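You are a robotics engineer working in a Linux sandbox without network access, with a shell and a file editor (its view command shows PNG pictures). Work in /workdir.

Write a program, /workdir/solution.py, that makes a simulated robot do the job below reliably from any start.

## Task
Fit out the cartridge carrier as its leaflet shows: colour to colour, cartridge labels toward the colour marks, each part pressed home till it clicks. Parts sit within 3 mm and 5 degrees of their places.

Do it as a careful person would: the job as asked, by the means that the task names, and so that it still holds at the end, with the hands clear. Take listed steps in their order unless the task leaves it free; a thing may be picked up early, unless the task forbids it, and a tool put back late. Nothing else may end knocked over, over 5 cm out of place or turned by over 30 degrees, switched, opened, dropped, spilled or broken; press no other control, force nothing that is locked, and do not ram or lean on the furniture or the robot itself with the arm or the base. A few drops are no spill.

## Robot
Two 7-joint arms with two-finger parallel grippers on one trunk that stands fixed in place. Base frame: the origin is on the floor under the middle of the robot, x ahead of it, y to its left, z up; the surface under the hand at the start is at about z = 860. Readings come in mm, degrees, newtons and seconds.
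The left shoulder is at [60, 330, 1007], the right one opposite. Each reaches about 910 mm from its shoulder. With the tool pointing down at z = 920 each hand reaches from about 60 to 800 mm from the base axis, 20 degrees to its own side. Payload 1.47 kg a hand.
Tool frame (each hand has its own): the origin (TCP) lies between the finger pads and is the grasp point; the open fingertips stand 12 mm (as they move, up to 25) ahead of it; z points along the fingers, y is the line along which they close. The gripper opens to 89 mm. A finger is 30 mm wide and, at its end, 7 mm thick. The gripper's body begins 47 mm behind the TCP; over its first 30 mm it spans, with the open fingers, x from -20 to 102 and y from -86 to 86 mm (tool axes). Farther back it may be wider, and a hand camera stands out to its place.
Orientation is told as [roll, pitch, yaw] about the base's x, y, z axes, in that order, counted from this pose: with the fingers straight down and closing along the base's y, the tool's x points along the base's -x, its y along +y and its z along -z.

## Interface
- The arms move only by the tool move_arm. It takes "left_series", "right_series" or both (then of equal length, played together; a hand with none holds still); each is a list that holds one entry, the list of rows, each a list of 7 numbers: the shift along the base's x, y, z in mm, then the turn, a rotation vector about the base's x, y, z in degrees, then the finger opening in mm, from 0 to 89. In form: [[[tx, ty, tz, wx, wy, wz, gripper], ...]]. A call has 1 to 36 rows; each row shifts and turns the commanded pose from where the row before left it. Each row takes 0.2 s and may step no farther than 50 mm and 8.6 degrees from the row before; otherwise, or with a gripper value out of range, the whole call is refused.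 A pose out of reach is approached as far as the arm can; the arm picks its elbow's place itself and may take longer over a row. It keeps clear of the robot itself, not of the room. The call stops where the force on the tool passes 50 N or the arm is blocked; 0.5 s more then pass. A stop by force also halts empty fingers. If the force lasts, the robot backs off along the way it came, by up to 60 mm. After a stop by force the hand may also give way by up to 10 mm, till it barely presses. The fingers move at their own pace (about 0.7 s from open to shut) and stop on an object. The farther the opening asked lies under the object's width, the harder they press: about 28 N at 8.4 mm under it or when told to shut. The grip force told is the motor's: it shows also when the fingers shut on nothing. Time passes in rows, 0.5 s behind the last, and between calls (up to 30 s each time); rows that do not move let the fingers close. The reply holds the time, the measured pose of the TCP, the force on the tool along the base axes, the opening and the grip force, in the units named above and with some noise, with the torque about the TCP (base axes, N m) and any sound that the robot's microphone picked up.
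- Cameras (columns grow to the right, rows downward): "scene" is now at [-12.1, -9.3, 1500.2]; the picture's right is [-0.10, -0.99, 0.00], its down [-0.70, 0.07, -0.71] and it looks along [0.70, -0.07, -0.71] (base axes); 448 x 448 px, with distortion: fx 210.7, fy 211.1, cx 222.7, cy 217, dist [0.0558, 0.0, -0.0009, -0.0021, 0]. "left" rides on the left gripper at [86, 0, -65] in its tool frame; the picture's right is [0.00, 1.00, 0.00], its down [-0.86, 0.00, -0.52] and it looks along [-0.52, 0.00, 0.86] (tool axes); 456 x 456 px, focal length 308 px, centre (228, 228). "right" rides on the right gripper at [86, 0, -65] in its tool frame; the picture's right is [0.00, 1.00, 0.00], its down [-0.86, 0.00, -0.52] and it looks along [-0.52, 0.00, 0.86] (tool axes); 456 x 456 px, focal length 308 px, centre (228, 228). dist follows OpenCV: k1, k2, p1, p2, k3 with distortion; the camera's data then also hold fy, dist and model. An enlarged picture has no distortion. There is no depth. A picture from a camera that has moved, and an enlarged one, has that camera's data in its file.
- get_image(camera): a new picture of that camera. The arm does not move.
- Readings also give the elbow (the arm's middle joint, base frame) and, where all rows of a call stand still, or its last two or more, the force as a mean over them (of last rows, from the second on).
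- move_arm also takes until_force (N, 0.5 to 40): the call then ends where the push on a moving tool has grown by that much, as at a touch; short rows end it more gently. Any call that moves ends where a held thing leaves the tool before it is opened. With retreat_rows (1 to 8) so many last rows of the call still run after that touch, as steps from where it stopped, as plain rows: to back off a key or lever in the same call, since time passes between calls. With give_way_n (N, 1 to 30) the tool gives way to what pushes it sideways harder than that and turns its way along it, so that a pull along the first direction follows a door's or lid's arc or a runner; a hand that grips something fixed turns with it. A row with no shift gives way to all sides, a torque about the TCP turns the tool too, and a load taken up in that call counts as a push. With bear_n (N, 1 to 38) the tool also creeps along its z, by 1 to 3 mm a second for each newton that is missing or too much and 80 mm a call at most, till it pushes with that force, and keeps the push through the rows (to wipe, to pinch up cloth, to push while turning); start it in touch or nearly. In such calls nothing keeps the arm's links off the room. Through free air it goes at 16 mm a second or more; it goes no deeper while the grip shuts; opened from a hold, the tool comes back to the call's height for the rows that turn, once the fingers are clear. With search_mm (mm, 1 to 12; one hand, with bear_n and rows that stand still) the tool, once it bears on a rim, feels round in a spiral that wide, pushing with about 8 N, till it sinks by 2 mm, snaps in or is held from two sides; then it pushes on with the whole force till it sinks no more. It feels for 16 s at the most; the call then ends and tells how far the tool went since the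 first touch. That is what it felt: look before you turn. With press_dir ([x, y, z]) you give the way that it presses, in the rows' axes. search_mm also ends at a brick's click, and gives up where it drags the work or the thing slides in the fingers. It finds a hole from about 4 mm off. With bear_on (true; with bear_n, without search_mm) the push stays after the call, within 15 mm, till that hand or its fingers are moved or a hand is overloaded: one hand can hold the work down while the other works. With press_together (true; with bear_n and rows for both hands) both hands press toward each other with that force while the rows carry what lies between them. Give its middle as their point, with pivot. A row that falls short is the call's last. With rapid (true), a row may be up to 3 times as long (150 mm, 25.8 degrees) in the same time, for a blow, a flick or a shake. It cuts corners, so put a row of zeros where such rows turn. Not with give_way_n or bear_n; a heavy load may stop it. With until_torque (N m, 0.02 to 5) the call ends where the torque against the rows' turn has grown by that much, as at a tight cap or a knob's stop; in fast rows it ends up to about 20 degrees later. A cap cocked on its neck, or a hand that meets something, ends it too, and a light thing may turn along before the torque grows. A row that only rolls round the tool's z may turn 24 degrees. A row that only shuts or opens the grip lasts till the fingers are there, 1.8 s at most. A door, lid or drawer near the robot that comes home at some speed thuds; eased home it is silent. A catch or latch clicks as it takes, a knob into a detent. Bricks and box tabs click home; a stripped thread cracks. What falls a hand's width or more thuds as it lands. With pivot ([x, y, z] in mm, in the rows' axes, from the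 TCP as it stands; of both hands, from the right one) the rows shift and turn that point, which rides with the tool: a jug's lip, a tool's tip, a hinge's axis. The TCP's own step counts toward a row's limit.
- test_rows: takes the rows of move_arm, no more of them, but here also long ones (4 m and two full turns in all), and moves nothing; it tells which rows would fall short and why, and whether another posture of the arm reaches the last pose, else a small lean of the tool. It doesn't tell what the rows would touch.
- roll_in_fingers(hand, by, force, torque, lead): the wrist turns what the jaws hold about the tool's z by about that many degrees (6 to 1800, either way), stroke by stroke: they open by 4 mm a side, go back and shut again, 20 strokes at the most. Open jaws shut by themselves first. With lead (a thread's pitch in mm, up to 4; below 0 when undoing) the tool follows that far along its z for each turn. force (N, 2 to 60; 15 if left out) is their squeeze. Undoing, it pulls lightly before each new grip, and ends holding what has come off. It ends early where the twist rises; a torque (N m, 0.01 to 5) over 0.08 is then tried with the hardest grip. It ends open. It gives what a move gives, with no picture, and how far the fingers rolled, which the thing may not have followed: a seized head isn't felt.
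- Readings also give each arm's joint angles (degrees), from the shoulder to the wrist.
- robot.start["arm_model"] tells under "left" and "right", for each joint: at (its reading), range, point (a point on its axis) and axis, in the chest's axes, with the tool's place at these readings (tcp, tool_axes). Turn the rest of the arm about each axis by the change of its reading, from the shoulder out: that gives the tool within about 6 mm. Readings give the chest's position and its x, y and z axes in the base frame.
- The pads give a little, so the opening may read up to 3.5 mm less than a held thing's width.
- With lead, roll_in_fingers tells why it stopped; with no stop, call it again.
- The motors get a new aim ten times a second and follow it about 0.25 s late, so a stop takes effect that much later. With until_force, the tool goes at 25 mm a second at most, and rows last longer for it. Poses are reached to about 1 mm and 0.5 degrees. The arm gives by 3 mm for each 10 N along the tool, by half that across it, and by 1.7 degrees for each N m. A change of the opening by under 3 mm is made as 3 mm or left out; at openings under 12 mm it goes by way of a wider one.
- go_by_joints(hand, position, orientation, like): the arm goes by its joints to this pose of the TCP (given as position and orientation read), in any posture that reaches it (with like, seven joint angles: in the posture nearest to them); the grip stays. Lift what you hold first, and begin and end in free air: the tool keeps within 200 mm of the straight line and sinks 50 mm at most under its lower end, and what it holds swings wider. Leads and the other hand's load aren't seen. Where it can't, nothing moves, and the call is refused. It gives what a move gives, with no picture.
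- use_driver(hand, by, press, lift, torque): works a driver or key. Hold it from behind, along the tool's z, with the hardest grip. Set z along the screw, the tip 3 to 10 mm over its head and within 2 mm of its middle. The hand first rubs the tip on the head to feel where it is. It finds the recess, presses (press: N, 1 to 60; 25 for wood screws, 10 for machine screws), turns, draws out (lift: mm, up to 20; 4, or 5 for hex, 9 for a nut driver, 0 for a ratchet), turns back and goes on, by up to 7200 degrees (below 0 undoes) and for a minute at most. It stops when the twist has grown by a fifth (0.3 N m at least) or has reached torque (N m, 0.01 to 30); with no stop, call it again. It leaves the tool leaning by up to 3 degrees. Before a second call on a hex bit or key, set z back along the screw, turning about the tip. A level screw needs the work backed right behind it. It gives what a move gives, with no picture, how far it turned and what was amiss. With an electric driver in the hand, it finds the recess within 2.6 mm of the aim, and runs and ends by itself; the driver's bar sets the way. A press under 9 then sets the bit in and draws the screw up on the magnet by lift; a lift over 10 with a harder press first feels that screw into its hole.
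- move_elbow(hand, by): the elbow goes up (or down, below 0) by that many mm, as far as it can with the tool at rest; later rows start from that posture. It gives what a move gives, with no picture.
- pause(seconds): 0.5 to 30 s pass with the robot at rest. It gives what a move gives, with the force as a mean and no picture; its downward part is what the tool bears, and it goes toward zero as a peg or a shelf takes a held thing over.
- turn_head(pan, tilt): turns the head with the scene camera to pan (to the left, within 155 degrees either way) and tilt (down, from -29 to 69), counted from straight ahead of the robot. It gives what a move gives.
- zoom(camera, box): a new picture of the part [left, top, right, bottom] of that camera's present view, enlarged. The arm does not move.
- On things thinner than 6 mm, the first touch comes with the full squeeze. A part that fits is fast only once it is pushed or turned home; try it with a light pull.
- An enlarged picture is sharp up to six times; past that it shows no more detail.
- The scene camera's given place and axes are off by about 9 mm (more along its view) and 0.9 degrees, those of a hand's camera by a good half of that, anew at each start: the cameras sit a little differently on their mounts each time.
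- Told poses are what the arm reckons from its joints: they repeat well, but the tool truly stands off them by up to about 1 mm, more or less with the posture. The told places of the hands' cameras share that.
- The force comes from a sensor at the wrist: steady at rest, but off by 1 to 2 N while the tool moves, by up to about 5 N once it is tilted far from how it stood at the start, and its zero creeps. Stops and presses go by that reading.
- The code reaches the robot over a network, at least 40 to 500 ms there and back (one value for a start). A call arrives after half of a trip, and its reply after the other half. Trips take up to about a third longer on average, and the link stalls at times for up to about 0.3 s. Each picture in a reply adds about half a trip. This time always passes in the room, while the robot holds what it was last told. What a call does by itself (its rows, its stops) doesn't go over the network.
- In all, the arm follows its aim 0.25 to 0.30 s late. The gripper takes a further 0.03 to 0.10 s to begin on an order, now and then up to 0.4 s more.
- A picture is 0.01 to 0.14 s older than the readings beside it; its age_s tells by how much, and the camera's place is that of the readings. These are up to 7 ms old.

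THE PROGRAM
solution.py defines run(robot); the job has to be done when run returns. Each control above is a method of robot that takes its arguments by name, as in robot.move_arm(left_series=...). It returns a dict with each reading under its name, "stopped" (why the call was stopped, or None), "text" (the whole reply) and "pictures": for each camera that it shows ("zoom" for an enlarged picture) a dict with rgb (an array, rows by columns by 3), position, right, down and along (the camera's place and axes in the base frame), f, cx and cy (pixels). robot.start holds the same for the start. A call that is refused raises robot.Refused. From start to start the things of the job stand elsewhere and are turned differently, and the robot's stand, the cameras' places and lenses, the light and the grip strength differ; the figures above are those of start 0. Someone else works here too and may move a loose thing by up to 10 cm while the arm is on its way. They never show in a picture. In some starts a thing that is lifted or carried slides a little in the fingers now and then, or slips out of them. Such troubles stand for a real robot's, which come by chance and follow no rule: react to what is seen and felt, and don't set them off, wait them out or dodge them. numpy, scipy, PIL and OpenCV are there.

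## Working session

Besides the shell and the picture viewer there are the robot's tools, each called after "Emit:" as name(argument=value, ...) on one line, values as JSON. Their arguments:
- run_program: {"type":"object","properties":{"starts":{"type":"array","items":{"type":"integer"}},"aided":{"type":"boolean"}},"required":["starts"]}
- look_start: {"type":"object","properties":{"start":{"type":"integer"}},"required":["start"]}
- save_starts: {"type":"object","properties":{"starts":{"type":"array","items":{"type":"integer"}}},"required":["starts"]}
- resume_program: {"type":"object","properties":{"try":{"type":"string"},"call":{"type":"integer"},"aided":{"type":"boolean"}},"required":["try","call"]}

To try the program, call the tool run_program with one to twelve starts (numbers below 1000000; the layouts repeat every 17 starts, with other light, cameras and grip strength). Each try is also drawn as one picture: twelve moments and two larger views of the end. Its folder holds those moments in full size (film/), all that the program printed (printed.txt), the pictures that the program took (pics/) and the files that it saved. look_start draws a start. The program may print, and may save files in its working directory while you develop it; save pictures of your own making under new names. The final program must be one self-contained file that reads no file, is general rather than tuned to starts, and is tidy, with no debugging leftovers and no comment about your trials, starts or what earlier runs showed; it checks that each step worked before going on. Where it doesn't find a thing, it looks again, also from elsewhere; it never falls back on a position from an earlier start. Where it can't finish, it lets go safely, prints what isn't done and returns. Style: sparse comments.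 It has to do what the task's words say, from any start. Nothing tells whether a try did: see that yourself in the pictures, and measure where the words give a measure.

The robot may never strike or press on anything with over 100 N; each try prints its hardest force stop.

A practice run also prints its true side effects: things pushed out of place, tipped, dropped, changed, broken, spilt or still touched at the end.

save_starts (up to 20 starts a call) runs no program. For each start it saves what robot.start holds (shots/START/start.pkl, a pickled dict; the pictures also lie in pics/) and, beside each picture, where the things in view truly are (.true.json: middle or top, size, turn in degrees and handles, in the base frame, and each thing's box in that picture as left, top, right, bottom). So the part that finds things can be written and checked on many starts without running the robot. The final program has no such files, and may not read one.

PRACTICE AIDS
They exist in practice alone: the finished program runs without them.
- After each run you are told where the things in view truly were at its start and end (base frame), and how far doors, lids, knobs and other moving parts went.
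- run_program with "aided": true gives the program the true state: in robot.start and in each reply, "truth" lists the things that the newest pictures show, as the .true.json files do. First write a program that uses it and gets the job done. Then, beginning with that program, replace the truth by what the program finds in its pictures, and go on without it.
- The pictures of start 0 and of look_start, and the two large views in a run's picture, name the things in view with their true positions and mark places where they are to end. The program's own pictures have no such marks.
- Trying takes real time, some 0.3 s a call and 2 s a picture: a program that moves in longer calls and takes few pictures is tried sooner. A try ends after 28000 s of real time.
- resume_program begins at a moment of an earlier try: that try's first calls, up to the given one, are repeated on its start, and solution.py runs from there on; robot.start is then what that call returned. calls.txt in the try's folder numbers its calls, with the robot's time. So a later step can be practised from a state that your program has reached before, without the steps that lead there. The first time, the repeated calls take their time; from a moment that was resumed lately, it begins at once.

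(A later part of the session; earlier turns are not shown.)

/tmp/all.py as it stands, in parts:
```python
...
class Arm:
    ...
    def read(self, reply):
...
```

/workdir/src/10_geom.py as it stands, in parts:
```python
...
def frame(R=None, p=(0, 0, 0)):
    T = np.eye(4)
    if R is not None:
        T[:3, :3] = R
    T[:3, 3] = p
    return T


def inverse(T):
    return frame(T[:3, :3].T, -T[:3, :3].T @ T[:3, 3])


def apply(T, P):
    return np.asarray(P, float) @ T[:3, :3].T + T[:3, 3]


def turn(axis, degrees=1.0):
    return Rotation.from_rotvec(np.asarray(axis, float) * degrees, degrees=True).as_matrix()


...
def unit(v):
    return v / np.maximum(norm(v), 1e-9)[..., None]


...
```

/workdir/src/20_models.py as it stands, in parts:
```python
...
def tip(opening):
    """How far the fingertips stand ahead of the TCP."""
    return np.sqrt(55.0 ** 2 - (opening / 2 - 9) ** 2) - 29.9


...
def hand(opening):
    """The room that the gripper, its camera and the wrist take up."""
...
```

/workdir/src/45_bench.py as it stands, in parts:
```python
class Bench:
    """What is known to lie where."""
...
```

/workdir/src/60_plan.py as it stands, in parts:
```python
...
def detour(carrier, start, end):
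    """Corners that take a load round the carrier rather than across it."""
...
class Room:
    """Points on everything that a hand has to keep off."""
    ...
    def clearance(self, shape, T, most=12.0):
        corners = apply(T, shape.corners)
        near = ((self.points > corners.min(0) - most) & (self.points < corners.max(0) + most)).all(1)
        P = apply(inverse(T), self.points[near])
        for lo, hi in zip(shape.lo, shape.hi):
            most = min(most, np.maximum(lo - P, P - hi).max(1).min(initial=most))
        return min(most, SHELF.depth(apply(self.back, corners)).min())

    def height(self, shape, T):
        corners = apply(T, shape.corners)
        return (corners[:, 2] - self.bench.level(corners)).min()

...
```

Emit:
run_program(starts=[52,53,54,56,58,59,60,65], aided=false)

```text
start 52: the program ran to its end; ended at 1681 s after 725 calls; force stops 0; side effects: none; picture: runs/023_start52/film.png
truly, at the start (base frame, mm): print head middle [606.0, -273.0, 874.0], turned 112.0 degrees; strip sensor middle [568.0, -208.0, 874.0], turned 164.0 degrees; black cartridge middle [589.0, 142.0, 879.0], turned -39.0 degrees; grey cartridge middle [468.0, -2.0, 875.0], turned 152.0 degrees; blue cartridge middle [469.0, 171.0, 875.0], turned 157.0 degrees; pink cartridge middle [518.0, 168.0, 875.0], turned -8.0 degrees; yellow cartridge middle [503.0, -84.0, 875.0], turned 169.0 degrees; black tube connector middle [499.0, -211.0, 872.0], turned -106.0 degrees; grey tube connector middle [546.0, 91.0, 872.0], turned 8.0 degrees; blue tube connector middle [502.0, -174.0, 872.0], turned -52.0 degrees; pink tube connector middle [665.0, -166.0, 874.0], turned 179.0 degrees; yellow tube connector middle [632.0, -147.0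, 872.0], turned 25.0 degrees; clamp bar middle [644.0, -11.0, 872.0], turned 89.0 degrees; green job board middle [546.0, -50.0, 867.0], turned -90.0 degrees; carrier body middle [571.0, -65.0, 903.0], turned -90.0 degrees; teal t-shirt middle [558.0, 380.0, 882.0], its own corners (two of the hem, then the upper outer ends) [[507.0, 357.0, 863.0], [562.0, 386.0, 862.0], [590.0, 318.0, 861.0], [514.0, 495.0, 861.0]], the middle of its top edge [603.0, 415.0, 862.0], 22% lying open
truly, at the end (base frame, mm): strip sensor middle [567.0, -141.0, 882.0], turned 90.0 degrees; black cartridge middle [566.0, -7.0, 913.0], turned -90.0 degrees; grey cartridge middle [567.0, -32.0, 913.0], turned -90.0 degrees; blue cartridge middle [567.0, -53.0, 913.0], turned -90.0 degrees; pink cartridge middle [567.0, -74.0, 913.0], turned -90.0 degrees; yellow cartridge middle [567.0, -95.0, 913.0], turned -90.0 degrees; clamp bar middle [555.0, -49.0, 937.0], turned -90.0 degrees; teal t-shirt middle [558.0, 380.0, 882.0], its own corners (two of the hem, then the upper outer ends) [[507.0, 357.0, 863.0], [562.0, 386.0, 862.0], [590.0, 318.0, 861.0], [514.0, 495.0, 861.0]], the middle of its top edge [603.0, 415.0, 862.0], 22% lying open; folded teal t-shirt middle [561.0, -494.0, 891.0], turned -89.0 degrees; folded teal t-shirt middle [571.0, -490.0, 870.0], turned -91.0 degrees
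Every part clicked home.

start 53: the program ran to its end; ended at 2169 s after 800 calls; force stops 0; side effects: none; picture: runs/023_start53/film.png
truly, at the start (base frame, mm): print head middle [482.0, -209.0, 874.0], turned 153.0 degrees; strip sensor middle [636.0, -97.0, 874.0], turned 156.0 degrees; black cartridge middle [638.0, 130.0, 879.0], turned -67.0 degrees; grey cartridge middle [457.0, 94.0, 875.0], turned -154.0 degrees; blue cartridge middle [510.0, 214.0, 875.0], turned 80.0 degrees; pink cartridge middle [601.0, 210.0, 892.0], turned -95.0 degrees; yellow cartridge middle [653.0, 33.0, 892.0], turned 171.0 degrees; black tube connector middle [615.0, -233.0, 872.0], turned -19.0 degrees; grey tube connector middle [586.0, -312.0, 872.0], turned 15.0 degrees; blue tube connector middle [417.0, -332.0, 871.0], turned -161.0 degrees; pink tube connector middle [504.0, -151.0, 872.0], turned -108.0 degrees; yellow tube connector middle [473.0, -153.0, 872.0], turned -79.0 degrees; clamp bar middle [468.0, -50.0, 872.0], turned -90.0 degrees; carrier body middle [571.0, -65.0, 903.0], turned -90.0 degrees; green job board middle [546.0, -50.0, 867.0], turned -90.0 degrees
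truly, at the end (base frame, mm): print head middle [567.0, -49.0, 878.0], turned 90.0 degrees; strip sensor middle [567.0, -141.0, 882.0], turned 90.0 degrees; black cartridge middle [567.0, -7.0, 913.0], turned -90.0 degrees; grey cartridge middle [567.0, -32.0, 913.0], turned -90.0 degrees; blue cartridge middle [567.0, -53.0, 913.0], turned -90.0 degrees; pink cartridge middle [567.0, -74.0, 913.0], turned -90.0 degrees; yellow cartridge middle [567.0, -95.0, 913.0], turned -90.0 degrees; black tube connector middle [580.0, -7.0, 943.0], turned -128.0 degrees; pink tube connector middle [580.0, -74.0, 943.0], turned 27.0 degrees; yellow tube connector middle [580.0, -95.0, 943.0], turned -111.0 degrees; clamp bar middle [555.0, -49.0, 937.0], turned 90.0 degrees; teal t-shirt middle [558.0, 380.0, 882.0], its own corners (two of the hem, then the upper outer ends) [[507.0, 357.0, 863.0], [562.0, 386.0, 862.0], [590.0, 318.0, 861.0], [514.0, 495.0, 861.0]], the middle of its top edge [603.0, 415.0, 862.0], 22% lying open; folded teal t-shirt middle [561.0, -494.0, 891.0], turned -89.0 degrees; folded teal t-shirt middle [571.0, -490.0, 870.0], turned -91.0 degrees
Every part clicked home.

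start 54: the program ran to its end; ended at 1700 s after 760 calls; force stops 0; side effects: none; picture: runs/023_start54/film.png
truly, at the start (base frame, mm): print head middle [700.0, -281.0, 874.0], turned -94.0 degrees; strip sensor middle [685.0, -232.0, 874.0], turned -102.0 degrees; black cartridge middle [533.0, 73.0, 879.0], turned 121.0 degrees; grey cartridge middle [633.0, 182.0, 875.0], turned -56.0 degrees; blue cartridge middle [552.0, 172.0, 875.0], turned -150.0 degrees; pink cartridge middle [706.0, 77.0, 892.0], turned 3.0 degrees; yellow cartridge middle [651.0, 40.0, 892.0], turned -90.0 degrees; black tube connector middle [600.0, 11.0, 872.0], turned 156.0 degrees; grey tube connector middle [658.0, -384.0, 872.0], turned 122.0 degrees; blue tube connector middle [551.0, -349.0, 872.0], turned -133.0 degrees; pink tube connector middle [738.0, -213.0, 866.0], turned 6.0 degrees; yellow tube connector middle [555.0, -311.0, 872.0], turned 75.0 degrees; clamp bar middle [490.0, -152.0, 872.0], turned 85.0 degrees; green job board middle [596.0, -100.0, 867.0], turned -90.0 degrees; carrier body middle [621.0, -115.0, 903.0], turned -90.0 degrees; folded teal t-shirt middle [611.0, -545.0, 891.0], turned -89.0 degrees
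truly, at the end (base frame, mm): print head middle [617.0, -100.0, 878.0], turned -90.0 degrees; strip sensor middle [617.0, -192.0, 882.0], turned 90.0 degrees; black cartridge middle [617.0, -58.0, 913.0], turned -90.0 degrees; grey cartridge middle [617.0, -82.0, 913.0], turned -90.0 degrees; blue cartridge middle [617.0, -103.0, 913.0], turned -90.0 degrees; pink cartridge middle [617.0, -124.0, 913.0], turned -90.0 degrees; yellow cartridge middle [617.0, -145.0, 913.0], turned -90.0 degrees; black tube connector middle [630.0, -57.0, 943.0], turned 39.0 degrees; clamp bar middle [605.0, -100.0, 937.0], turned -90.0 degrees; teal t-shirt middle [608.0, 330.0, 882.0], its own corners (two of the hem, then the upper outer ends) [[557.0, 307.0, 863.0], [612.0, 336.0, 862.0], [640.0, 268.0, 861.0], [564.0, 445.0, 861.0]], the middle of its top edge [653.0, 365.0, 862.0], 22% lying open; folded teal t-shirt middle [611.0, -545.0, 891.0], turned -89.0 degrees; folded teal t-shirt middle [621.0, -541.0, 870.0], turned -91.0 degrees
Every part clicked home.

start 56: the program ran to its end; ended at 1792 s after 748 calls; force stops 0; side effects: none; picture: runs/023_start56/film.png
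truly, at the start (base frame, mm): print head middle [587.0, -258.0, 874.0], turned 49.0 degrees; strip sensor middle [687.0, -197.0, 868.0], turned 173.0 degrees; black cartridge middle [689.0, 112.0, 886.0], turned 179.0 degrees; grey cartridge middle [619.0, 112.0, 875.0], turned -116.0 degrees; blue cartridge middle [456.0, 150.0, 875.0], turned -64.0 degrees; pink cartridge middle [504.0, 21.0, 875.0], turned -161.0 degrees; yellow cartridge middle [492.0, -162.0, 875.0], turned 161.0 degrees; black tube connector middle [450.0, -337.0, 872.0], turned -79.0 degrees; grey tube connector middle [559.0, -308.0, 872.0], turned 147.0 degrees; blue tube connector middle [458.0, -19.0, 872.0], turned 80.0 degrees; pink tube connector middle [456.0, -83.0, 872.0], turned -27.0 degrees; yellow tube connector middle [511.0, -238.0, 872.0], turned 23.0 degrees; clamp bar middle [405.0, -257.0, 866.0], turned 96.0 degrees; green job board middle [546.0, -50.0, 867.0], turned -90.0 degrees; carrier body middle [571.0, -65.0, 903.0], turned -90.0 degrees; teal t-shirt middle [558.0, 380.0, 882.0], its own corners (two of the hem, then the upper outer ends) [[507.0, 357.0, 863.0], [562.0, 386.0, 862.0], [590.0, 318.0, 861.0], [514.0, 495.0, 861.0]], the middle of its top edge [603.0, 415.0, 862.0], 22% lying open
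truly, at the end (base frame, mm): strip sensor middle [567.0, -142.0, 882.0], turned -90.0 degrees; black cartridge middle [567.0, -7.0, 913.0], turned -90.0 degrees; grey cartridge middle [567.0, -32.0, 913.0], turned -90.0 degrees; blue cartridge middle [567.0, -53.0, 913.0], turned -90.0 degrees; pink cartridge middle [567.0, -74.0, 913.0], turned -90.0 degrees; yellow cartridge middle [567.0, -95.0, 913.0], turned -90.0 degrees; clamp bar middle [555.0, -50.0, 937.0], turned -90.0 degrees; teal t-shirt middle [558.0, 380.0, 882.0], its own corners (two of the hem, then the upper outer ends) [[507.0, 357.0, 863.0], [562.0, 386.0, 862.0], [590.0, 318.0, 861.0], [514.0, 495.0, 861.0]], the middle of its top edge [603.0, 415.0, 862.0], 22% lying open; folded teal t-shirt middle [561.0, -494.0, 891.0], turned -89.0 degrees; folded teal t-shirt middle [571.0, -490.0, 870.0], turned -91.0 degrees
Every part clicked home.

start 58: the program ran to its end; ended at 1648 s after 714 calls; force stops 0; side effects: none; picture: runs/023_start58/film.png
truly, at the start (base frame, mm): print head middle [470.0, -223.0, 874.0], turned 112.0 degrees; strip sensor middle [536.0, -305.0, 874.0], turned -167.0 degrees; black cartridge middle [636.0, 95.0, 879.0], turned 171.0 degrees; grey cartridge middle [513.0, 141.0, 875.0], turned -35.0 degrees; blue cartridge middle [696.0, 154.0, 872.0], turned 16.0 degrees; pink cartridge middle [461.0, 29.0, 875.0], turned 160.0 degrees; yellow cartridge middle [630.0, 6.0, 875.0], turned 102.0 degrees; black tube connector middle [459.0, -373.0, 872.0], turned -153.0 degrees; grey tube connector middle [690.0, -254.0, 866.0], turned 81.0 degrees; blue tube connector middle [626.0, -300.0, 872.0], turned -13.0 degrees; pink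 tube connector middle [500.0, -122.0, 872.0], turned 72.0 degrees; yellow tube connector middle [634.0, -153.0, 872.0], turned 149.0 degrees; clamp bar middle [468.0, -100.0, 872.0], turned -90.0 degrees; green job board middle [546.0, -100.0, 867.0], turned -90.0 degrees; carrier body middle [571.0, -115.0, 903.0], turned -90.0 degrees
truly, at the end (base frame, mm): print head middle [567.0, -100.0, 878.0], turned 90.0 degrees; strip sensor middle [567.0, -192.0, 882.0], turned 90.0 degrees; black cartridge middle [567.0, -58.0, 913.0], turned -89.0 degrees; grey cartridge middle [567.0, -83.0, 913.0], turned -89.0 degrees; blue cartridge middle [567.0, -103.0, 913.0], turned -90.0 degrees; pink cartridge middle [567.0, -124.0, 913.0], turned -90.0 degrees; yellow cartridge middle [567.0, -145.0, 913.0], turned -90.0 degrees; blue tube connector middle [580.0, -103.0, 943.0], turned -19.0 degrees; pink tube connector middle [580.0, -124.0, 943.0], turned 54.0 degrees; yellow tube connector middle [580.0, -145.0, 943.0], turned 20.0 degrees; clamp bar middle [555.0, -100.0, 937.0], turned 90.0 degrees; teal t-shirt middle [558.0, 330.0, 882.0], its own corners (two of the hem, then the upper outer ends) [[507.0, 307.0, 863.0], [562.0, 336.0, 862.0], [590.0, 268.0, 861.0], [514.0, 445.0, 861.0]], the middle of its top edge [603.0, 365.0, 862.0], 22% lying open; folded teal t-shirt middle [561.0, -544.0, 891.0], turned -89.0 degrees; folded teal t-shirt middle [571.0, -540.0, 870.0], turned -91.0 degrees
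Every part clicked home.

start 59: the program ran to its end; ended at 1801 s after 786 calls; force stops 0; side effects: none; picture: runs/023_start59/film.png
truly, at the start (base frame, mm): print head middle [475.0, -288.0, 874.0], turned 56.0 degrees; strip sensor middle [690.0, -193.0, 868.0], turned 125.0 degrees; black cartridge middle [449.0, 97.0, 879.0], turned 14.0 degrees; grey cartridge middle [694.0, -74.0, 872.0], turned 1.0 degrees; blue cartridge middle [637.0, 150.0, 875.0], turned 95.0 degrees; pink cartridge middle [634.0, 14.0, 875.0], turned -6.0 degrees; yellow cartridge middle [534.0, 138.0, 875.0], turned -71.0 degrees; black tube connector middle [374.0, -37.0, 866.0], turned 69.0 degrees; grey tube connector middle [521.0, -344.0, 872.0], turned 165.0 degrees; blue tube connector middle [470.0, -202.0, 872.0], turned 117.0 degrees; pink tube connector middle [417.0, -193.0, 871.0], turned -180.0 degrees; yellow tube connector middle [569.0, -332.0, 872.0], turned 28.0 degrees; clamp bar middle [445.0, -91.0, 872.0], turned -83.0 degrees; carrier body middle [571.0, -65.0, 903.0], turned -90.0 degrees; green job board middle [546.0, -50.0, 867.0], turned -90.0 degrees
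truly, at the end (base frame, mm): strip sensor middle [567.0, -141.0, 882.0], turned 90.0 degrees; black cartridge middle [567.0, -7.0, 913.0], turned -89.0 degrees; grey cartridge middle [567.0, -32.0, 913.0], turned -90.0 degrees; blue cartridge middle [567.0, -53.0, 913.0], turned -90.0 degrees; pink cartridge middle [567.0, -74.0, 913.0], turned -90.0 degrees; yellow cartridge middle [567.0, -95.0, 913.0], turned -90.0 degrees; black tube connector middle [580.0, -7.0, 944.0], turned -9.0 degrees; blue tube connector middle [580.0, -53.0, 943.0], turned -165.0 degrees; pink tube connector middle [580.0, -74.0, 943.0], turned 119.0 degrees; clamp bar middle [555.0, -49.0, 937.0], turned 90.0 degrees; teal t-shirt middle [558.0, 380.0, 882.0], its own corners (two of the hem, then the upper outer ends) [[507.0, 357.0, 863.0], [562.0, 386.0, 862.0], [590.0, 318.0, 861.0], [514.0, 495.0, 861.0]], the middle of its top edge [603.0, 415.0, 862.0], 22% lying open; folded teal t-shirt middle [561.0, -494.0, 891.0], turned -89.0 degrees; folded teal t-shirt middle [571.0, -490.0, 870.0], turned -91.0 degrees
Every part clicked home.

start 60: the program ran to its end; ended at 2904 s after 967 calls; force stops 0; side effects: none; picture: runs/023_start60/film.png
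truly, at the start (base frame, mm): print head middle [549.0, -299.0, 874.0], turned 2.0 degrees; strip sensor middle [491.0, -148.0, 874.0], turned -111.0 degrees; black cartridge middle [635.0, 4.0, 879.0], turned -5.0 degrees; grey cartridge middle [461.0, 179.0, 875.0], turned 168.0 degrees; blue cartridge middle [536.0, 189.0, 875.0], turned 3.0 degrees; pink cartridge middle [612.0, 170.0, 875.0], turned 176.0 degrees; yellow cartridge middle [614.0, 100.0, 875.0], turned 77.0 degrees; black tube connector middle [645.0, -121.0, 872.0], turned -9.0 degrees; grey tube connector middle [437.0, -203.0, 872.0], turned 155.0 degrees; blue tube connector middle [554.0, -220.0, 872.0], turned 84.0 degrees; pink tube connector middle [653.0, -202.0, 872.0], turned -116.0 degrees; yellow tube connector middle [404.0, -88.0, 866.0], turned -25.0 degrees; clamp bar middle [450.0, -19.0, 872.0], turned -103.0 degrees; green job board middle [546.0, -50.0, 867.0], turned -90.0 degrees; carrier body middle [571.0, -65.0, 903.0], turned -90.0 degrees; teal t-shirt middle [558.0, 380.0, 882.0], its own corners (two of the hem, then the upper outer ends) [[507.0, 357.0, 863.0], [562.0, 386.0, 862.0], [590.0, 318.0, 861.0], [514.0, 495.0, 861.0]], the middle of its top edge [603.0, 415.0, 862.0], 22% lying open
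truly, at the end (base frame, mm): strip sensor middle [567.0, -141.0, 882.0], turned 90.0 degrees; black cartridge middle [567.0, -7.0, 913.0], turned -90.0 degrees; grey cartridge middle [567.0, -32.0, 913.0], turned -90.0 degrees; blue cartridge middle [567.0, -53.0, 913.0], turned -90.0 degrees; pink cartridge middle [567.0, -74.0, 913.0], turned -90.0 degrees; yellow cartridge middle [567.0, -95.0, 913.0], turned -90.0 degrees; blue tube connector middle [580.0, -53.0, 943.0], turned -113.0 degrees; pink tube connector middle [580.0, -74.0, 943.0], turned 20.0 degrees; yellow tube connector middle [577.0, -116.0, 882.0], turned 49.0 degrees; clamp bar middle [450.0, -19.0, 872.0], turned -103.0 degrees; teal t-shirt middle [558.0, 380.0, 882.0], its own corners (two of the hem, then the upper outer ends) [[507.0, 357.0, 863.0], [562.0, 386.0, 862.0], [590.0, 318.0, 861.0], [514.0, 495.0, 861.0]], the middle of its top edge [603.0, 415.0, 862.0], 22% lying open; folded teal t-shirt middle [561.0, -495.0, 891.0], turned -89.0 degrees; folded teal t-shirt middle [571.0, -491.0, 870.0], turned -91.0 degrees
Not fitted: yellow connector, white bar (there is no way to take it).

start 65: the program ran to its end; ended at 2083 s after 894 calls; force stops 0; side effects: none; picture: runs/023_start65/film.png
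truly, at the start (base frame, mm): print head middle [692.0, -269.0, 874.0], turned -56.0 degrees; strip sensor middle [500.0, -286.0, 874.0], turned -169.0 degrees; black cartridge middle [553.0, -150.0, 879.0], turned 1.0 degrees; grey cartridge middle [505.0, 63.0, 875.0], turned -3.0 degrees; blue cartridge middle [509.0, 135.0, 875.0], turned 46.0 degrees; pink cartridge middle [578.0, 15.0, 875.0], turned -45.0 degrees; yellow cartridge middle [531.0, -70.0, 875.0], turned -101.0 degrees; black tube connector middle [707.0, -79.0, 873.0], turned 154.0 degrees; grey tube connector middle [458.0, -243.0, 866.0], turned -150.0 degrees; blue tube connector middle [641.0, -319.0, 872.0], turned -8.0 degrees; pink tube connector middle [457.0, -180.0, 866.0], turned 171.0 degrees; yellow tube connector middle [705.0, -359.0, 872.0], turned -50.0 degrees; clamp bar middle [640.0, 103.0, 872.0], turned 3.0 degrees; green job board middle [596.0, -100.0, 867.0], turned -90.0 degrees; carrier body middle [621.0, -115.0, 903.0], turned -90.0 degrees; teal t-shirt middle [608.0, 330.0, 882.0], its own corners (two of the hem, then the upper outer ends) [[557.0, 307.0, 863.0], [612.0, 336.0, 862.0], [640.0, 268.0, 861.0], [564.0, 445.0, 861.0]], the middle of its top edge [653.0, 365.0, 862.0], 22% lying open
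truly, at the end (base frame, mm): strip sensor middle [617.0, -191.0, 882.0], turned 90.0 degrees; black cartridge middle [617.0, -57.0, 913.0], turned -90.0 degrees; grey cartridge middle [617.0, -82.0, 913.0], turned -89.0 degrees; blue cartridge middle [617.0, -103.0, 913.0], turned -90.0 degrees; pink cartridge middle [617.0, -124.0, 913.0], turned -90.0 degrees; yellow cartridge middle [617.0, -145.0, 913.0], turned -90.0 degrees; clamp bar middle [605.0, -99.0, 937.0], turned -90.0 degrees; teal t-shirt middle [608.0, 330.0, 882.0], its own corners (two of the hem, then the upper outer ends) [[557.0, 307.0, 863.0], [612.0, 336.0, 862.0], [640.0, 268.0, 861.0], [564.0, 445.0, 861.0]], the middle of its top edge [653.0, 365.0, 862.0], 22% lying open; folded teal t-shirt middle [611.0, -544.0, 891.0], turned -89.0 degrees; folded teal t-shirt middle [621.0, -540.0, 870.0], turned -91.0 degrees
Every part clicked home.
```

View /workdir/runs/023_start60/film.png

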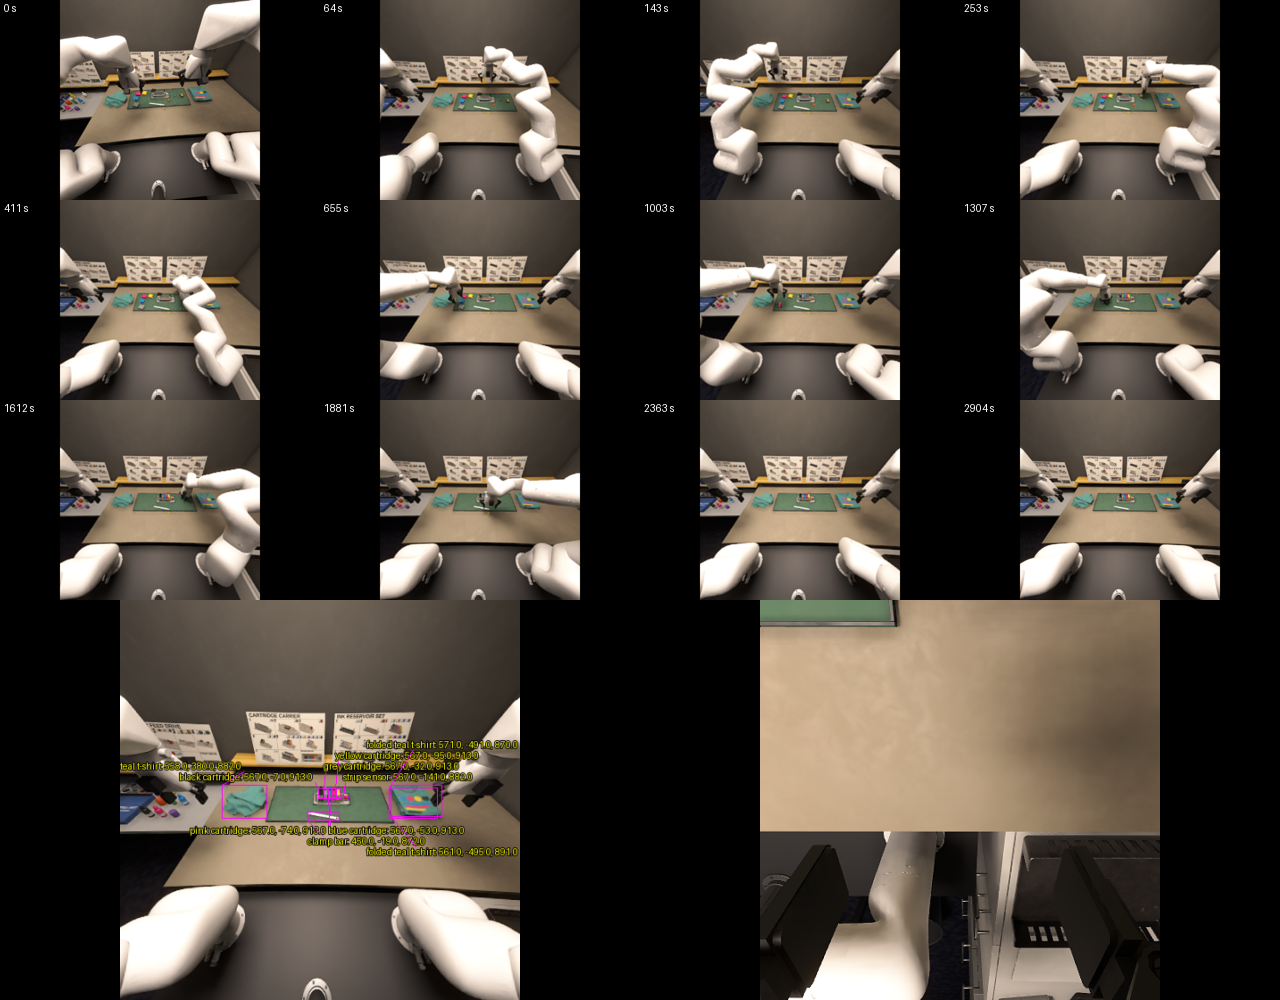

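```bash
cd /workdir && ls runs/023_start60 runs/023_start60/film; ls runs/023_start60/pics | wc -l; ls runs/023_start60/pics | tail -5; wc -l runs/023_start60/calls.txt; sed -n 640,760p runs/023_start60/calls.txt | cut -c1-150
```

```text
runs/023_start60:
calls.txt
film
film.png
pics
printed.txt
solution.py

runs/023_start60/film:
00_0s.png
01_64s.png
02_143s.png
03_253s.png
04_411s.png
05_655s.png
06_1003s.png
07_1307s.png
08_1612s.png
09_1881s.png
10_2363s.png
11_2904s.png
502
993_zoom.png
995_zoom.json
995_zoom.png
997_zoom.json
997_zoom.png
967 runs/023_start60/calls.txt
640 1700.2 s move_arm
641 1701.6 s pause
642 1703.3 s move_arm
643 1705.5 s move_arm
644 1707.0 s move_arm
645 1710.7 s move_arm
646 1712.2 s move_arm
647 1713.7 s move_arm
648 1715.3 s move_arm
649 1717.2 s move_arm
650 1720.4 s move_arm
651 1720.8 s zoom
652 1727.0 s move_arm
653 1727.4 s zoom
654 1733.1 s move_arm
655 1733.5 s zoom
656 1736.1 s move_arm
657 1739.1 s move_arm
658 1740.8 s move_arm
659 1743.2 s move_arm
660 1744.8 s move_arm
661 1746.1 s move_arm
662 1749.0 s move_arm
663 1749.4 s zoom
664 1752.3 s move_arm
665 1754.8 s move_arm
666 1756.3 s move_arm
667 1758.5 s move_arm
668 1760.7 s move_arm
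669 1762.9 s move_arm
670 1763.3 s zoom
671 1768.9 s move_arm
672 1769.3 s zoom
673 1776.8 s move_arm
674 1777.2 s zoom
675 1779.4 s move_arm
676 1782.4 s move_arm
677 1784.7 s move_arm
678 1786.8 s move_arm
679 1788.3 s move_arm
680 1789.7 s move_arm
681 1795.9 s move_arm
682 1796.3 s zoom
683 1799.3 s move_arm
684 1802.0 s move_arm
685 1803.6 s move_arm
686 1805.8 s move_arm
687 1807.8 s move_arm
688 1812.2 s move_arm
689 1812.6 s zoom
690 1818.0 s move_arm
691 1818.4 s zoom
692 1823.0 s move_arm
693 1823.4 s zoom
694 1825.5 s move_arm
695 1828.5 s move_arm
696 1830.3 s move_arm
697 1832.5 s move_arm
698 1834.0 s move_arm
699 1835.4 s move_arm
700 1840.4 s move_arm
701 1840.8 s zoom
702 1841.9 s get_image
703 1843.3 s move_arm
704 1845.0 s move_arm
705 1846.4 s pause
706 1848.0 s move_arm
707 1850.2 s move_arm
708 1851.7 s move_arm
709 1855.4 s move_arm
710 1857.3 s move_arm
711 1858.8 s move_arm
712 1860.4 s move_arm
713 1862.6 s move_arm
714 1867.0 s move_arm
715 1867.4 s zoom
716 1872.8 s move_arm
717 1873.2 s zoom
718 1880.8 s move_arm
719 1881.2 s zoom
720 1883.8 s move_arm
721 1886.7 s move_arm
722 1888.5 s move_arm
723 1891.0 s move_arm
724 1892.8 s move_arm
725 1894.2 s move_arm
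726 1897.2 s move_arm
727 1897.7 s zoom
728 1900.7 s move_arm
729 1902.8 s move_arm
730 1904.4 s move_arm
731 1906.6 s move_arm
732 1908.6 s move_arm
733 1910.8 s move_arm
734 1911.2 s zoom
735 1916.6 s move_arm
736 1917.0 s zoom
737 1926.7 s move_arm
738 1927.1 s zoom
739 1929.5 s move_arm
740 1932.4 s move_arm
741 1934.2 s move_arm
742 1936.6 s move_arm
743 1938.1 s move_arm
744 1939.5 s move_arm
745 1944.3 s move_arm
746 1944.8 s zoom
747 1947.7 s move_arm
748 1950.2 s move_arm
749 1952.0 s move_arm
750 1954.1 s move_arm
751 1956.1 s move_arm
752 1960.5 s move_arm
753 1960.9 s zoom
754 1966.4 s move_arm
755 1966.8 s zoom
756 1971.4 s move_arm
757 1971.8 s zoom
758 1974.0 s move_arm
759 1977.0 s move_arm
760 1978.8 s move_arm
```

```bash
cd /workdir && sed -n 760,810p runs/023_start60/calls.txt | awk '{printf "%s:%s:%s ",$1,$2,$4}'; echo; ls runs/023_start60/pics/*.png | sed 's/.*\///' | sort -n | tail -75 | tr '\n' ' '
```

```text
760:1978.8:move_arm 761:1980.8:move_arm 762:1982.3:move_arm 763:1983.7:move_arm 764:1987.8:move_arm 765:1989.3:move_arm 766:1991.4:move_arm 767:1994.2:move_arm 768:1994.6:get_image 769:2001.2:move_arm 770:2001.5:get_image 771:2005.8:move_arm 772:2006.2:get_image 773:2023.0:move_arm 774:2023.4:zoom 775:2026.9:move_arm 776:2027.3:zoom 777:2031.1:move_arm 778:2031.5:zoom 779:2038.2:move_arm 780:2038.6:zoom 781:2042.4:move_arm 782:2042.8:zoom 783:2046.9:move_arm 784:2047.3:zoom 785:2049.8:move_arm 786:2055.1:move_arm 787:2060.7:move_arm 788:2061.1:zoom 789:2064.9:move_arm 790:2065.3:zoom 791:2071.8:move_arm 792:2072.3:zoom 793:2076.0:move_arm 794:2076.4:zoom 795:2080.5:move_arm 796:2080.9:zoom 797:2109.5:move_arm 798:2114.5:move_arm 799:2114.9:zoom 800:2120.2:move_arm 801:2120.6:zoom 802:2124.6:move_arm 803:2125.0:zoom 804:2148.8:move_arm 805:2153.8:move_arm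 806:2154.2:zoom 807:2159.0:move_arm 808:2159.4:zoom 809:2165.0:move_arm 810:2165.4:zoom 
847_zoom.png 849_zoom.png 851_zoom.png 853_zoom.png 855_zoom.png 859_zoom.png 861_zoom.png 863_zoom.png 866_zoom.png 868_zoom.png 870_zoom.png 872_right.png 874_right.png 879_right.png 881_zoom.png 884_zoom.png 886_zoom.png 889_right.png 891_right.png 893_right.png 895_zoom.png 897_zoom.png 899_zoom.png 901_zoom.png 903_zoom.png 906_zoom.png 908_zoom.png 913_zoom.png 915_zoom.png 917_zoom.png 921_zoom.png 923_zoom.png 925_zoom.png 928_zoom.png 930_zoom.png 932_zoom.png 935_zoom.png 937_zoom.png 939_zoom.png 942_zoom.png 944_zoom.png 946_zoom.png 950_zoom.png 952_zoom.png 954_zoom.png 957_zoom.png 959_zoom.png 961_zoom.png 964_zoom.png 966_zoom.png 968_zoom.png 971_zoom.png 973_zoom.png 975_zoom.png 979_zoom.png 981_zoom.png 983_zoom.png 986_zoom.png 988_zoom.png 990_zoom.png 993_zoom.png 995_zoom.png 997_zoom.png 1000_zoom.png 1002_zoom.png 1004_zoom.png 1008_zoom.png 1010_zoom.png 1012_zoom.png 1015_zoom.png 1017_zoom.png 1019_zoom.png 1022_zoom.png 1024_zoom.png 1026_zoom.png 
```

```bash
cd /workdir && cat > dev/mont.py <<'E'
import sys,glob,os,cv2,numpy as np,json
run,a,b=sys.argv[1],int(sys.argv[2]),int(sys.argv[3]); S=int(sys.argv[4]) if len(sys.argv)>4 else 300
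fs=sorted([(int(os.path.basename(f).split('_')[0]),f) for f in glob.glob(f'runs/{run}/pics/*.png')])
fs=[(n,f) for n,f in fs if a<=n<=b]
ims=[]
for n,f in fs:
    im=cv2.resize(cv2.imread(f),(S,S),interpolation=cv2.INTER_AREA); cv2.putText(im,str(n),(4,18),0,0.6,(0,255,255),2); ims.append(im)
C=1200//S
while len(ims)%C: ims.append(ims[0]*0)
cv2.imwrite('m.png',np.vstack([np.hstack(ims[i:i+C]) for i in range(0,len(ims),C)])); print([n for n,f in fs])
E
python3 dev/mont.py 023_start60 785 835
```

```text
[785, 792, 794, 796, 804, 811, 813, 815, 827, 829, 831, 833, 835]
```

View /workdir/m.png

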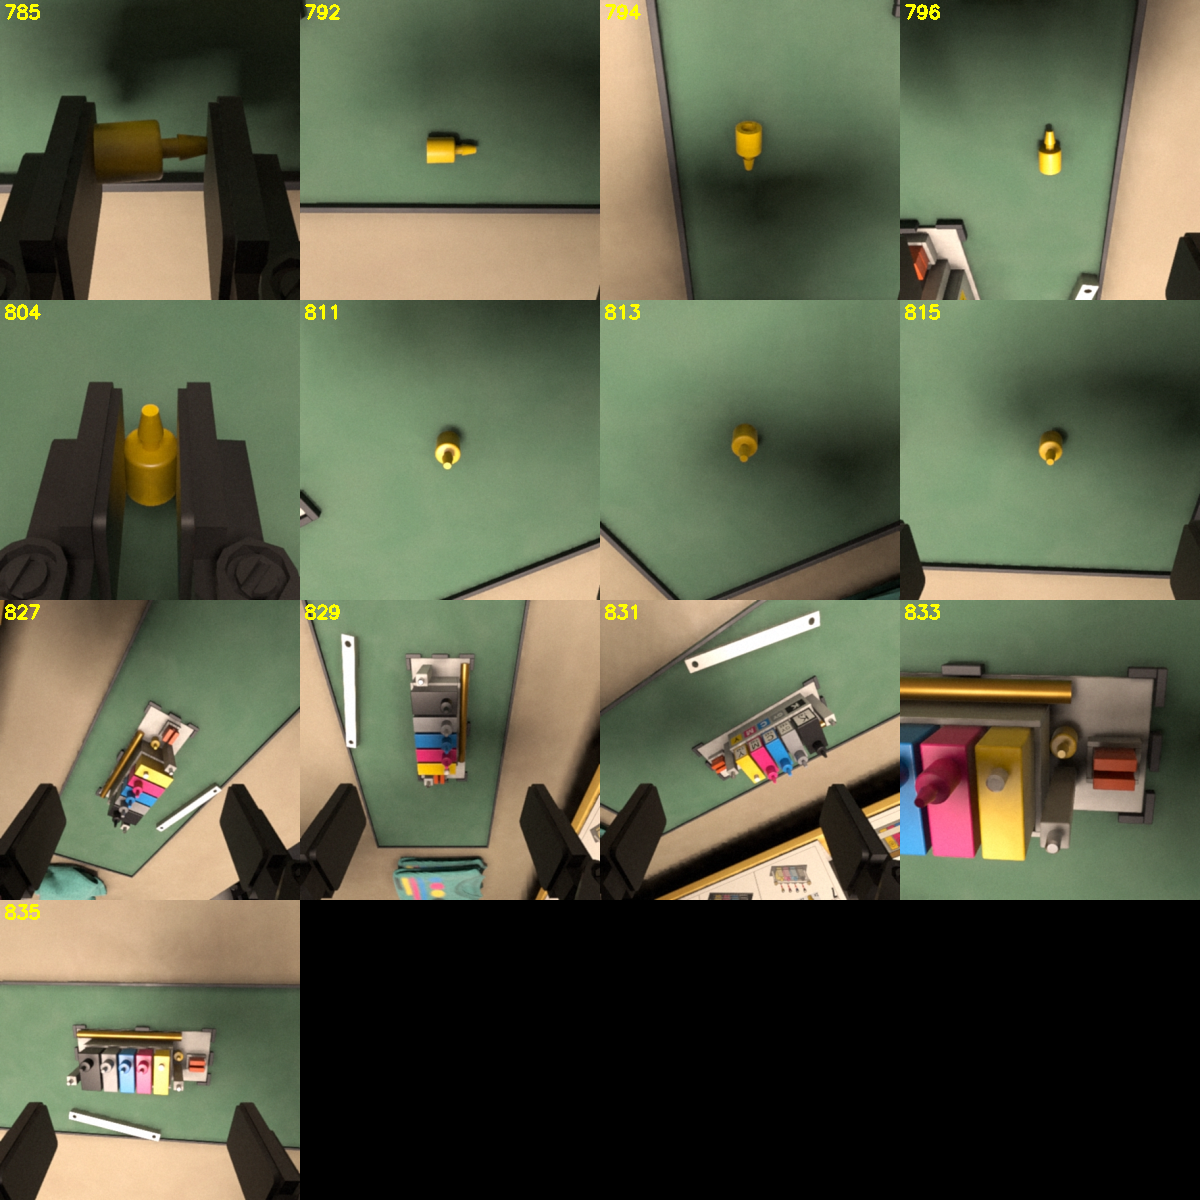

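```bash
cd /workdir && grep -h SLIP runs/0{12,13,14,15,16,17,18,19,21,22}_*/log.txt 2>/dev/null | cut -c1-170; cat dev/tools.py | head -50; cat dev/shove_test.py | head -30; cat dev/inject.py
```

```text
[104 257]   SLIP orange sensor stand part at [ 465.3 -259.5  911. ] tool y [0.56, 0.81, -0.16] z [-0.77, 0.44, -0.46] secs since grip 8.1
[104 260]   SLIP orange sensor fit part at [ 561.6 -171.5  942.5] tool y [-0.98, -0.18, 0.0] z [-0.0, 0.01, -1.0] secs since grip 4.1
[630 1454]   SLIP yellow connector stand part at [ 552.3 -302.3  912.1] tool y [-0.88, 0.1, 0.46] z [-0.39, -0.68, -0.62] secs since grip 8.2
[85 274]   SLIP orange sensor stand part at [ 558.1 -234.8  908.9] tool y [0.5, -0.81, 0.31] z [-0.2, -0.46, -0.87] secs since grip 7.7
[102 287]   SLIP orange sensor stand part at [ 534.1 -320.4  911.3] tool y [-0.87, 0.5, 0.0] z [-0.45, -0.78, -0.42] secs since grip 16.5
[63 195]   SLIP amber head fit part at [ 580.  -122.6  963.7] tool y [0.42, -0.91, 0.01] z [0.0, -0.01, -1.0] secs since grip 3.6
[320 821]   SLIP pink cartridge stand part at [466.5 110.2 920.3] tool y [-0.5, 0.87, -0.0] z [-0.78, -0.45, -0.42] secs since grip 8.4
[716 1728]   SLIP yellow connector fit part at [ 539.1 -286.6  921.4] tool y [-0.17, -0.99, 0.0] z [0.0, -0.0, -1.0] secs since grip 2.9
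[801 1909]   SLIP white bar fit part at [498.6 -31.3 979.2] tool y [0.14, -0.99, -0.0] z [0.0, 0.0, -1.0] secs since grip 5.6
[532 1237]   SLIP grey connector stand part at [ 496.1 -278.4  913.4] tool y [0.73, 0.17, -0.66] z [-0.66, 0.41, -0.63] secs since grip 9.2
[702 1585]   SLIP pink connector stand part at [ 479.7 -238.8  912.5] tool y [-0.69, -0.26, -0.67] z [0.7, -0.02, -0.71] secs since grip 7.0
[63 171]   SLIP amber head fit part at [ 655.5 -152.4  904.6] tool y [-0.08, -1.0, 0.0] z [0.0, -0.0, -1.0] secs since grip 3.0
[504 1087]   SLIP black connector stand part at [ 585.5 -277.   909.7] tool y [0.15, -0.86, 0.5] z [0.51, -0.37, -0.78] secs since grip 4.6
[730 1536]   SLIP yellow connector stand part at [481.   92.9 906.3] tool y [0.97, 0.2, 0.15] z [0.19, -0.2, -0.96] secs since grip 2.9
import pickle, glob, sys, json, time
np.set_printoptions(suppress=True, precision=2, linewidth=200)
def load(f): return pickle.load(open(f,'rb'))
def draw(view, items, scale=2, others=()):
    im = cv2.resize(view.rgb[:,:,::-1], None, fx=scale, fy=scale, interpolation=cv2.INTER_CUBIC)
    for shape,T in items:
        O = view.outline(shape,T,[o for o in list(items)+list(others) if o[1] is not T])
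        for u in (view.project(apply(T,O[:,:3]))+0.5)*scale-0.5:
            cv2.circle(im,(int(u[0]*16),int(u[1]*16)),16,(255,255,0),-1,cv2.LINE_AA,4)
    return im
sys.path.insert(0,'/workdir/dev')
from mont import mont
class Fake:
    def __init__(s, n=0): s.start=load(f'/workdir/shots/{n}/start.pkl')
def V(f, M=None):
    p=load(f); return View(p,p['hand'],np.eye(4) if M is None else M[p['hand']],p['width'])
def truth(s):
    T={}
    for c in ('scene','left','right'):
        for t in json.load(open(f'/workdir/shots/{s}/pics/000_{c}.true.json'))['things']: T.setdefault(t['name'],t)
    return T
def tname(p): return {'head':'print head','sensor':'strip sensor','bar':'clamp bar'}.get(p.kind) or (p.colour+(' tube connector' if p.kind=='connector' else ' cartridge'))
def VV(run, i):
    p=load(f'/workdir/runs/{run}/v{i:03d}.pkl'); v=View(p,p['hand'],p['mount'],p['width']); v.p=p; return v
def bench_of(v):
    b=Bench(v.p['carrier'])
    for q in b.parts: q.T,q.seated=v.p['parts'][q.name]
    return b
for spec in sys.argv[1:]:
    run,i,name=spec.split(':'); v=VV(run,int(i)); b=bench_of(v); part=next(p for p in b.parts if p.name==name+' connector')
    arms=[Arm(Fake(0),h) for h in ('left','right')]; t=time.time()
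    for k in range(3):
        room=Room(b,part)
        g=choose_grasp(part,room,arms)
        if g: print('   then',g.aim,g.arm.hand); break
        arm,q,T,stroke,rolls,way=choose_shove(part,room,arms)
        print(spec,part.centre(),part.T[:3,2],arm.hand,T[:3,3],T[:3,2],T[:3,0],stroke,rolls,'%.1fs'%(time.time()-t))
        part.was.append(part.centre()); part.T=shifted(part.T,way)
RNG = [None]; DROPPED = set(); STAGE = [None]
_go = Arm.go
def go(self, poses):
    g = self.load
    if g and STAGE[0] == 'insert' and g.part.name not in DROPPED and len(poses) > 6:
        DROPPED.add(g.part.name)
        if RNG[0].random() < {'bar': 1, 'head': 0.8, 'sensor': 0.6}.get(g.part.kind, 0.3):
            k = len(poses) - int(RNG[0].integers(3, 8))
            _go(self, poses[:max(k, 1)]); self.let_go(); self.asked = min(89., g.width + 25.)
            _go(self, poses[max(k, 1):max(k, 1) + 1]); g.part.T = self.T @ g.held
            log('  INJECT', g.part.name, apply(inverse(JOB[0].bench.carrier), g.part.centre()))
            raise Trouble('injected slip')
    return _go(self, poses)
Arm.go = go
_insert = Job.insert
def insert(self, g):
    STAGE[0] = 'insert'
    try: _insert(self, g)
    finally: STAGE[0] = None
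Job.insert = insert
def MAIN(job):
    RNG[0] = np.random.default_rng(int(abs(job.right.T[:3, 3]).sum() * 10) + SEED)
    job.persist(job.set_up, 3)
    for part in job.bench.parts:
        if not job.persist(lambda: job.advance(part), 9): log('GIVEN UP', part.name, job.trouble); print('given up', part.name, job.trouble)
    job.persist(job.withdraw, 3)
SEED = 0
```

```bash
cd /workdir && mv dev/mont.py dev/pics.py; ls dev dev/__pycache__; grep -n "mont(" dev/*.py | cut -c1-200 | head; python3 - <<'E'
import marshal,dis,glob
for f in glob.glob('/workdir/dev/__pycache__/mont*'):
    c=marshal.loads(open(f,'rb').read()[16:])
    for k in c.co_consts:
        if hasattr(k,'co_name'): print(k.co_name,k.co_varnames[:k.co_argcount],k.co_consts,k.co_names)
    print(c.co_consts)
E
```

```text
dev:
aim_test.py
base.py
build.sh
cal.py
cal007.pkl
cal008.pkl
cal28.py
cal29.py
cal30.py
cal31.py
cal32.py
cal33.py
cal34.py
cal35.py
cal36.py
collect.py
collect2.py
debug.py
held_test.py
hover_test.py
inject.py
inspect_test.py
k1.py
kin.py
layout_test.py
lg.sh
measure.py
pics.py
pl2.py
plan_test.py
resume.sh
shove_test.py
show.py
sum.sh
survey_test.py
t.sh
tools.py
tt2.py
tumble_test.py
dev/measure.py:38:mont([draw(views[i],[(S,Ts[grp[i]])]) for i in (files.index('/workdir/runs/005_start0/car6.pkl'),files.index('/workdir/runs/005_start0/car2_0.pkl'))],'/workdir/m.png',2)
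dev/tumble_test.py:17:mont(ims,'m.png',len(ims),1)ls: cannot access 'dev/__pycache__': No such file or directory
```

```bash
cd /workdir && cat dev/show.py dev/t.sh; cat > dev/mont.py <<'E'
import cv2, numpy as np
def mont(ims, out, cols, scale=1):
    h = max(i.shape[0] for i in ims); w = max(i.shape[1] for i in ims)
    ims = [np.pad(i, ((0, h - i.shape[0]), (0, w - i.shape[1]), (0, 0))) for i in ims]
    while len(ims) % cols: ims.append(ims[0] * 0)
    m = np.vstack([np.hstack(ims[i:i + cols]) for i in range(0, len(ims), cols)])
    cv2.imwrite(out, cv2.resize(m, None, fx=scale, fy=scale, interpolation=cv2.INTER_AREA))
E
cat > dev/trap.py <<'E'
b=Bench(frame(None,[572,-64,866]))
for p in b.parts[:11]: p.seated=True
part=b.parts[11]; part.T=b.carrier@frame(None,[5,-52,3])
for s in [(-10,-240),(-20,-200),(0,-280),(-70,-220)]:
    print(s,[apply(inverse(b.carrier),p) for p in detour(b.carrier,apply(b.carrier,[*s,50]),apply(b.carrier,[8,-31,100]))])
room=Room(b,part)
rng=np.random.default_rng(0); best=[]
for name,width,zs in (('body',13,(8,13)),('barb',5.8,(18,23))):
  shape=hand(round(width+4)); res=[]
  for a in range(0,360,15):
   for tilt in (0,15,-15,30,-30):
    y=turn(Z,a)@turn(Y,tilt)@X; side=unit(np.cross(Z,y))
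    for lean in (0,15,30,45,60,-15,-30,-45,-60):
        R=turn(y,-lean)@np.column_stack([side,y,np.cross(side,y)])
        for off in (0,6,-6,12,-12):
          for z in zs:
            p=apply(part.T,z*Z)
            T=frame(R,p-off*R[:,0]+(2.5-tip(width))*R[:,2])
            c=room.clearance(shape,T,4)
            if c>0 and room.height(shape,T)>0: res.append((round(c,1),a,tilt,lean,off,z))
  print(name,len(res),sorted(res,reverse=True)[:12])
E
time dev/t.sh dev/trap.py
```

```text
run=sys.argv[1]; ims=[]
for i in map(int,sys.argv[2:]):
    v=VV(run,i); im=v.rgb[:,:,::-1].copy(); cv2.putText(im,str(i),(5,20),0,0.6,(0,255,255),2); ims.append(cv2.resize(im,(400,400),interpolation=cv2.INTER_AREA))
while len(ims)%3: ims.append(ims[0]*0)
cv2.imwrite('/workdir/m.png',np.vstack([np.hstack(ims[i:i+3]) for i in range(0,len(ims),3)]))
#!/bin/bash
# run a dev script with all sources
cd /workdir; cat src/*.py dev/tools.py "$1" > /tmp/t_$$.py; shift; OMP_NUM_THREADS=1 OPENBLAS_NUM_THREADS=1 python3 /tmp/t_$$.py "$@"; rm /tmp/t_$$.py
(-10, -240) [array([  85., -140.,   50.]), array([ 85., -31.,  50.])]
(-20, -200) []
(0, -280) [array([  85., -140.,   50.]), array([ 85., -31.,  50.])]
(-70, -220) []
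body 0 []
barb 2 [(np.float64(0.2), 180, -30, 0, -12, 23), (np.float64(0.2), 0, 30, 0, 12, 23)]
real	4m4.201s
user	4m2.205s
sys	0m0.460s
```

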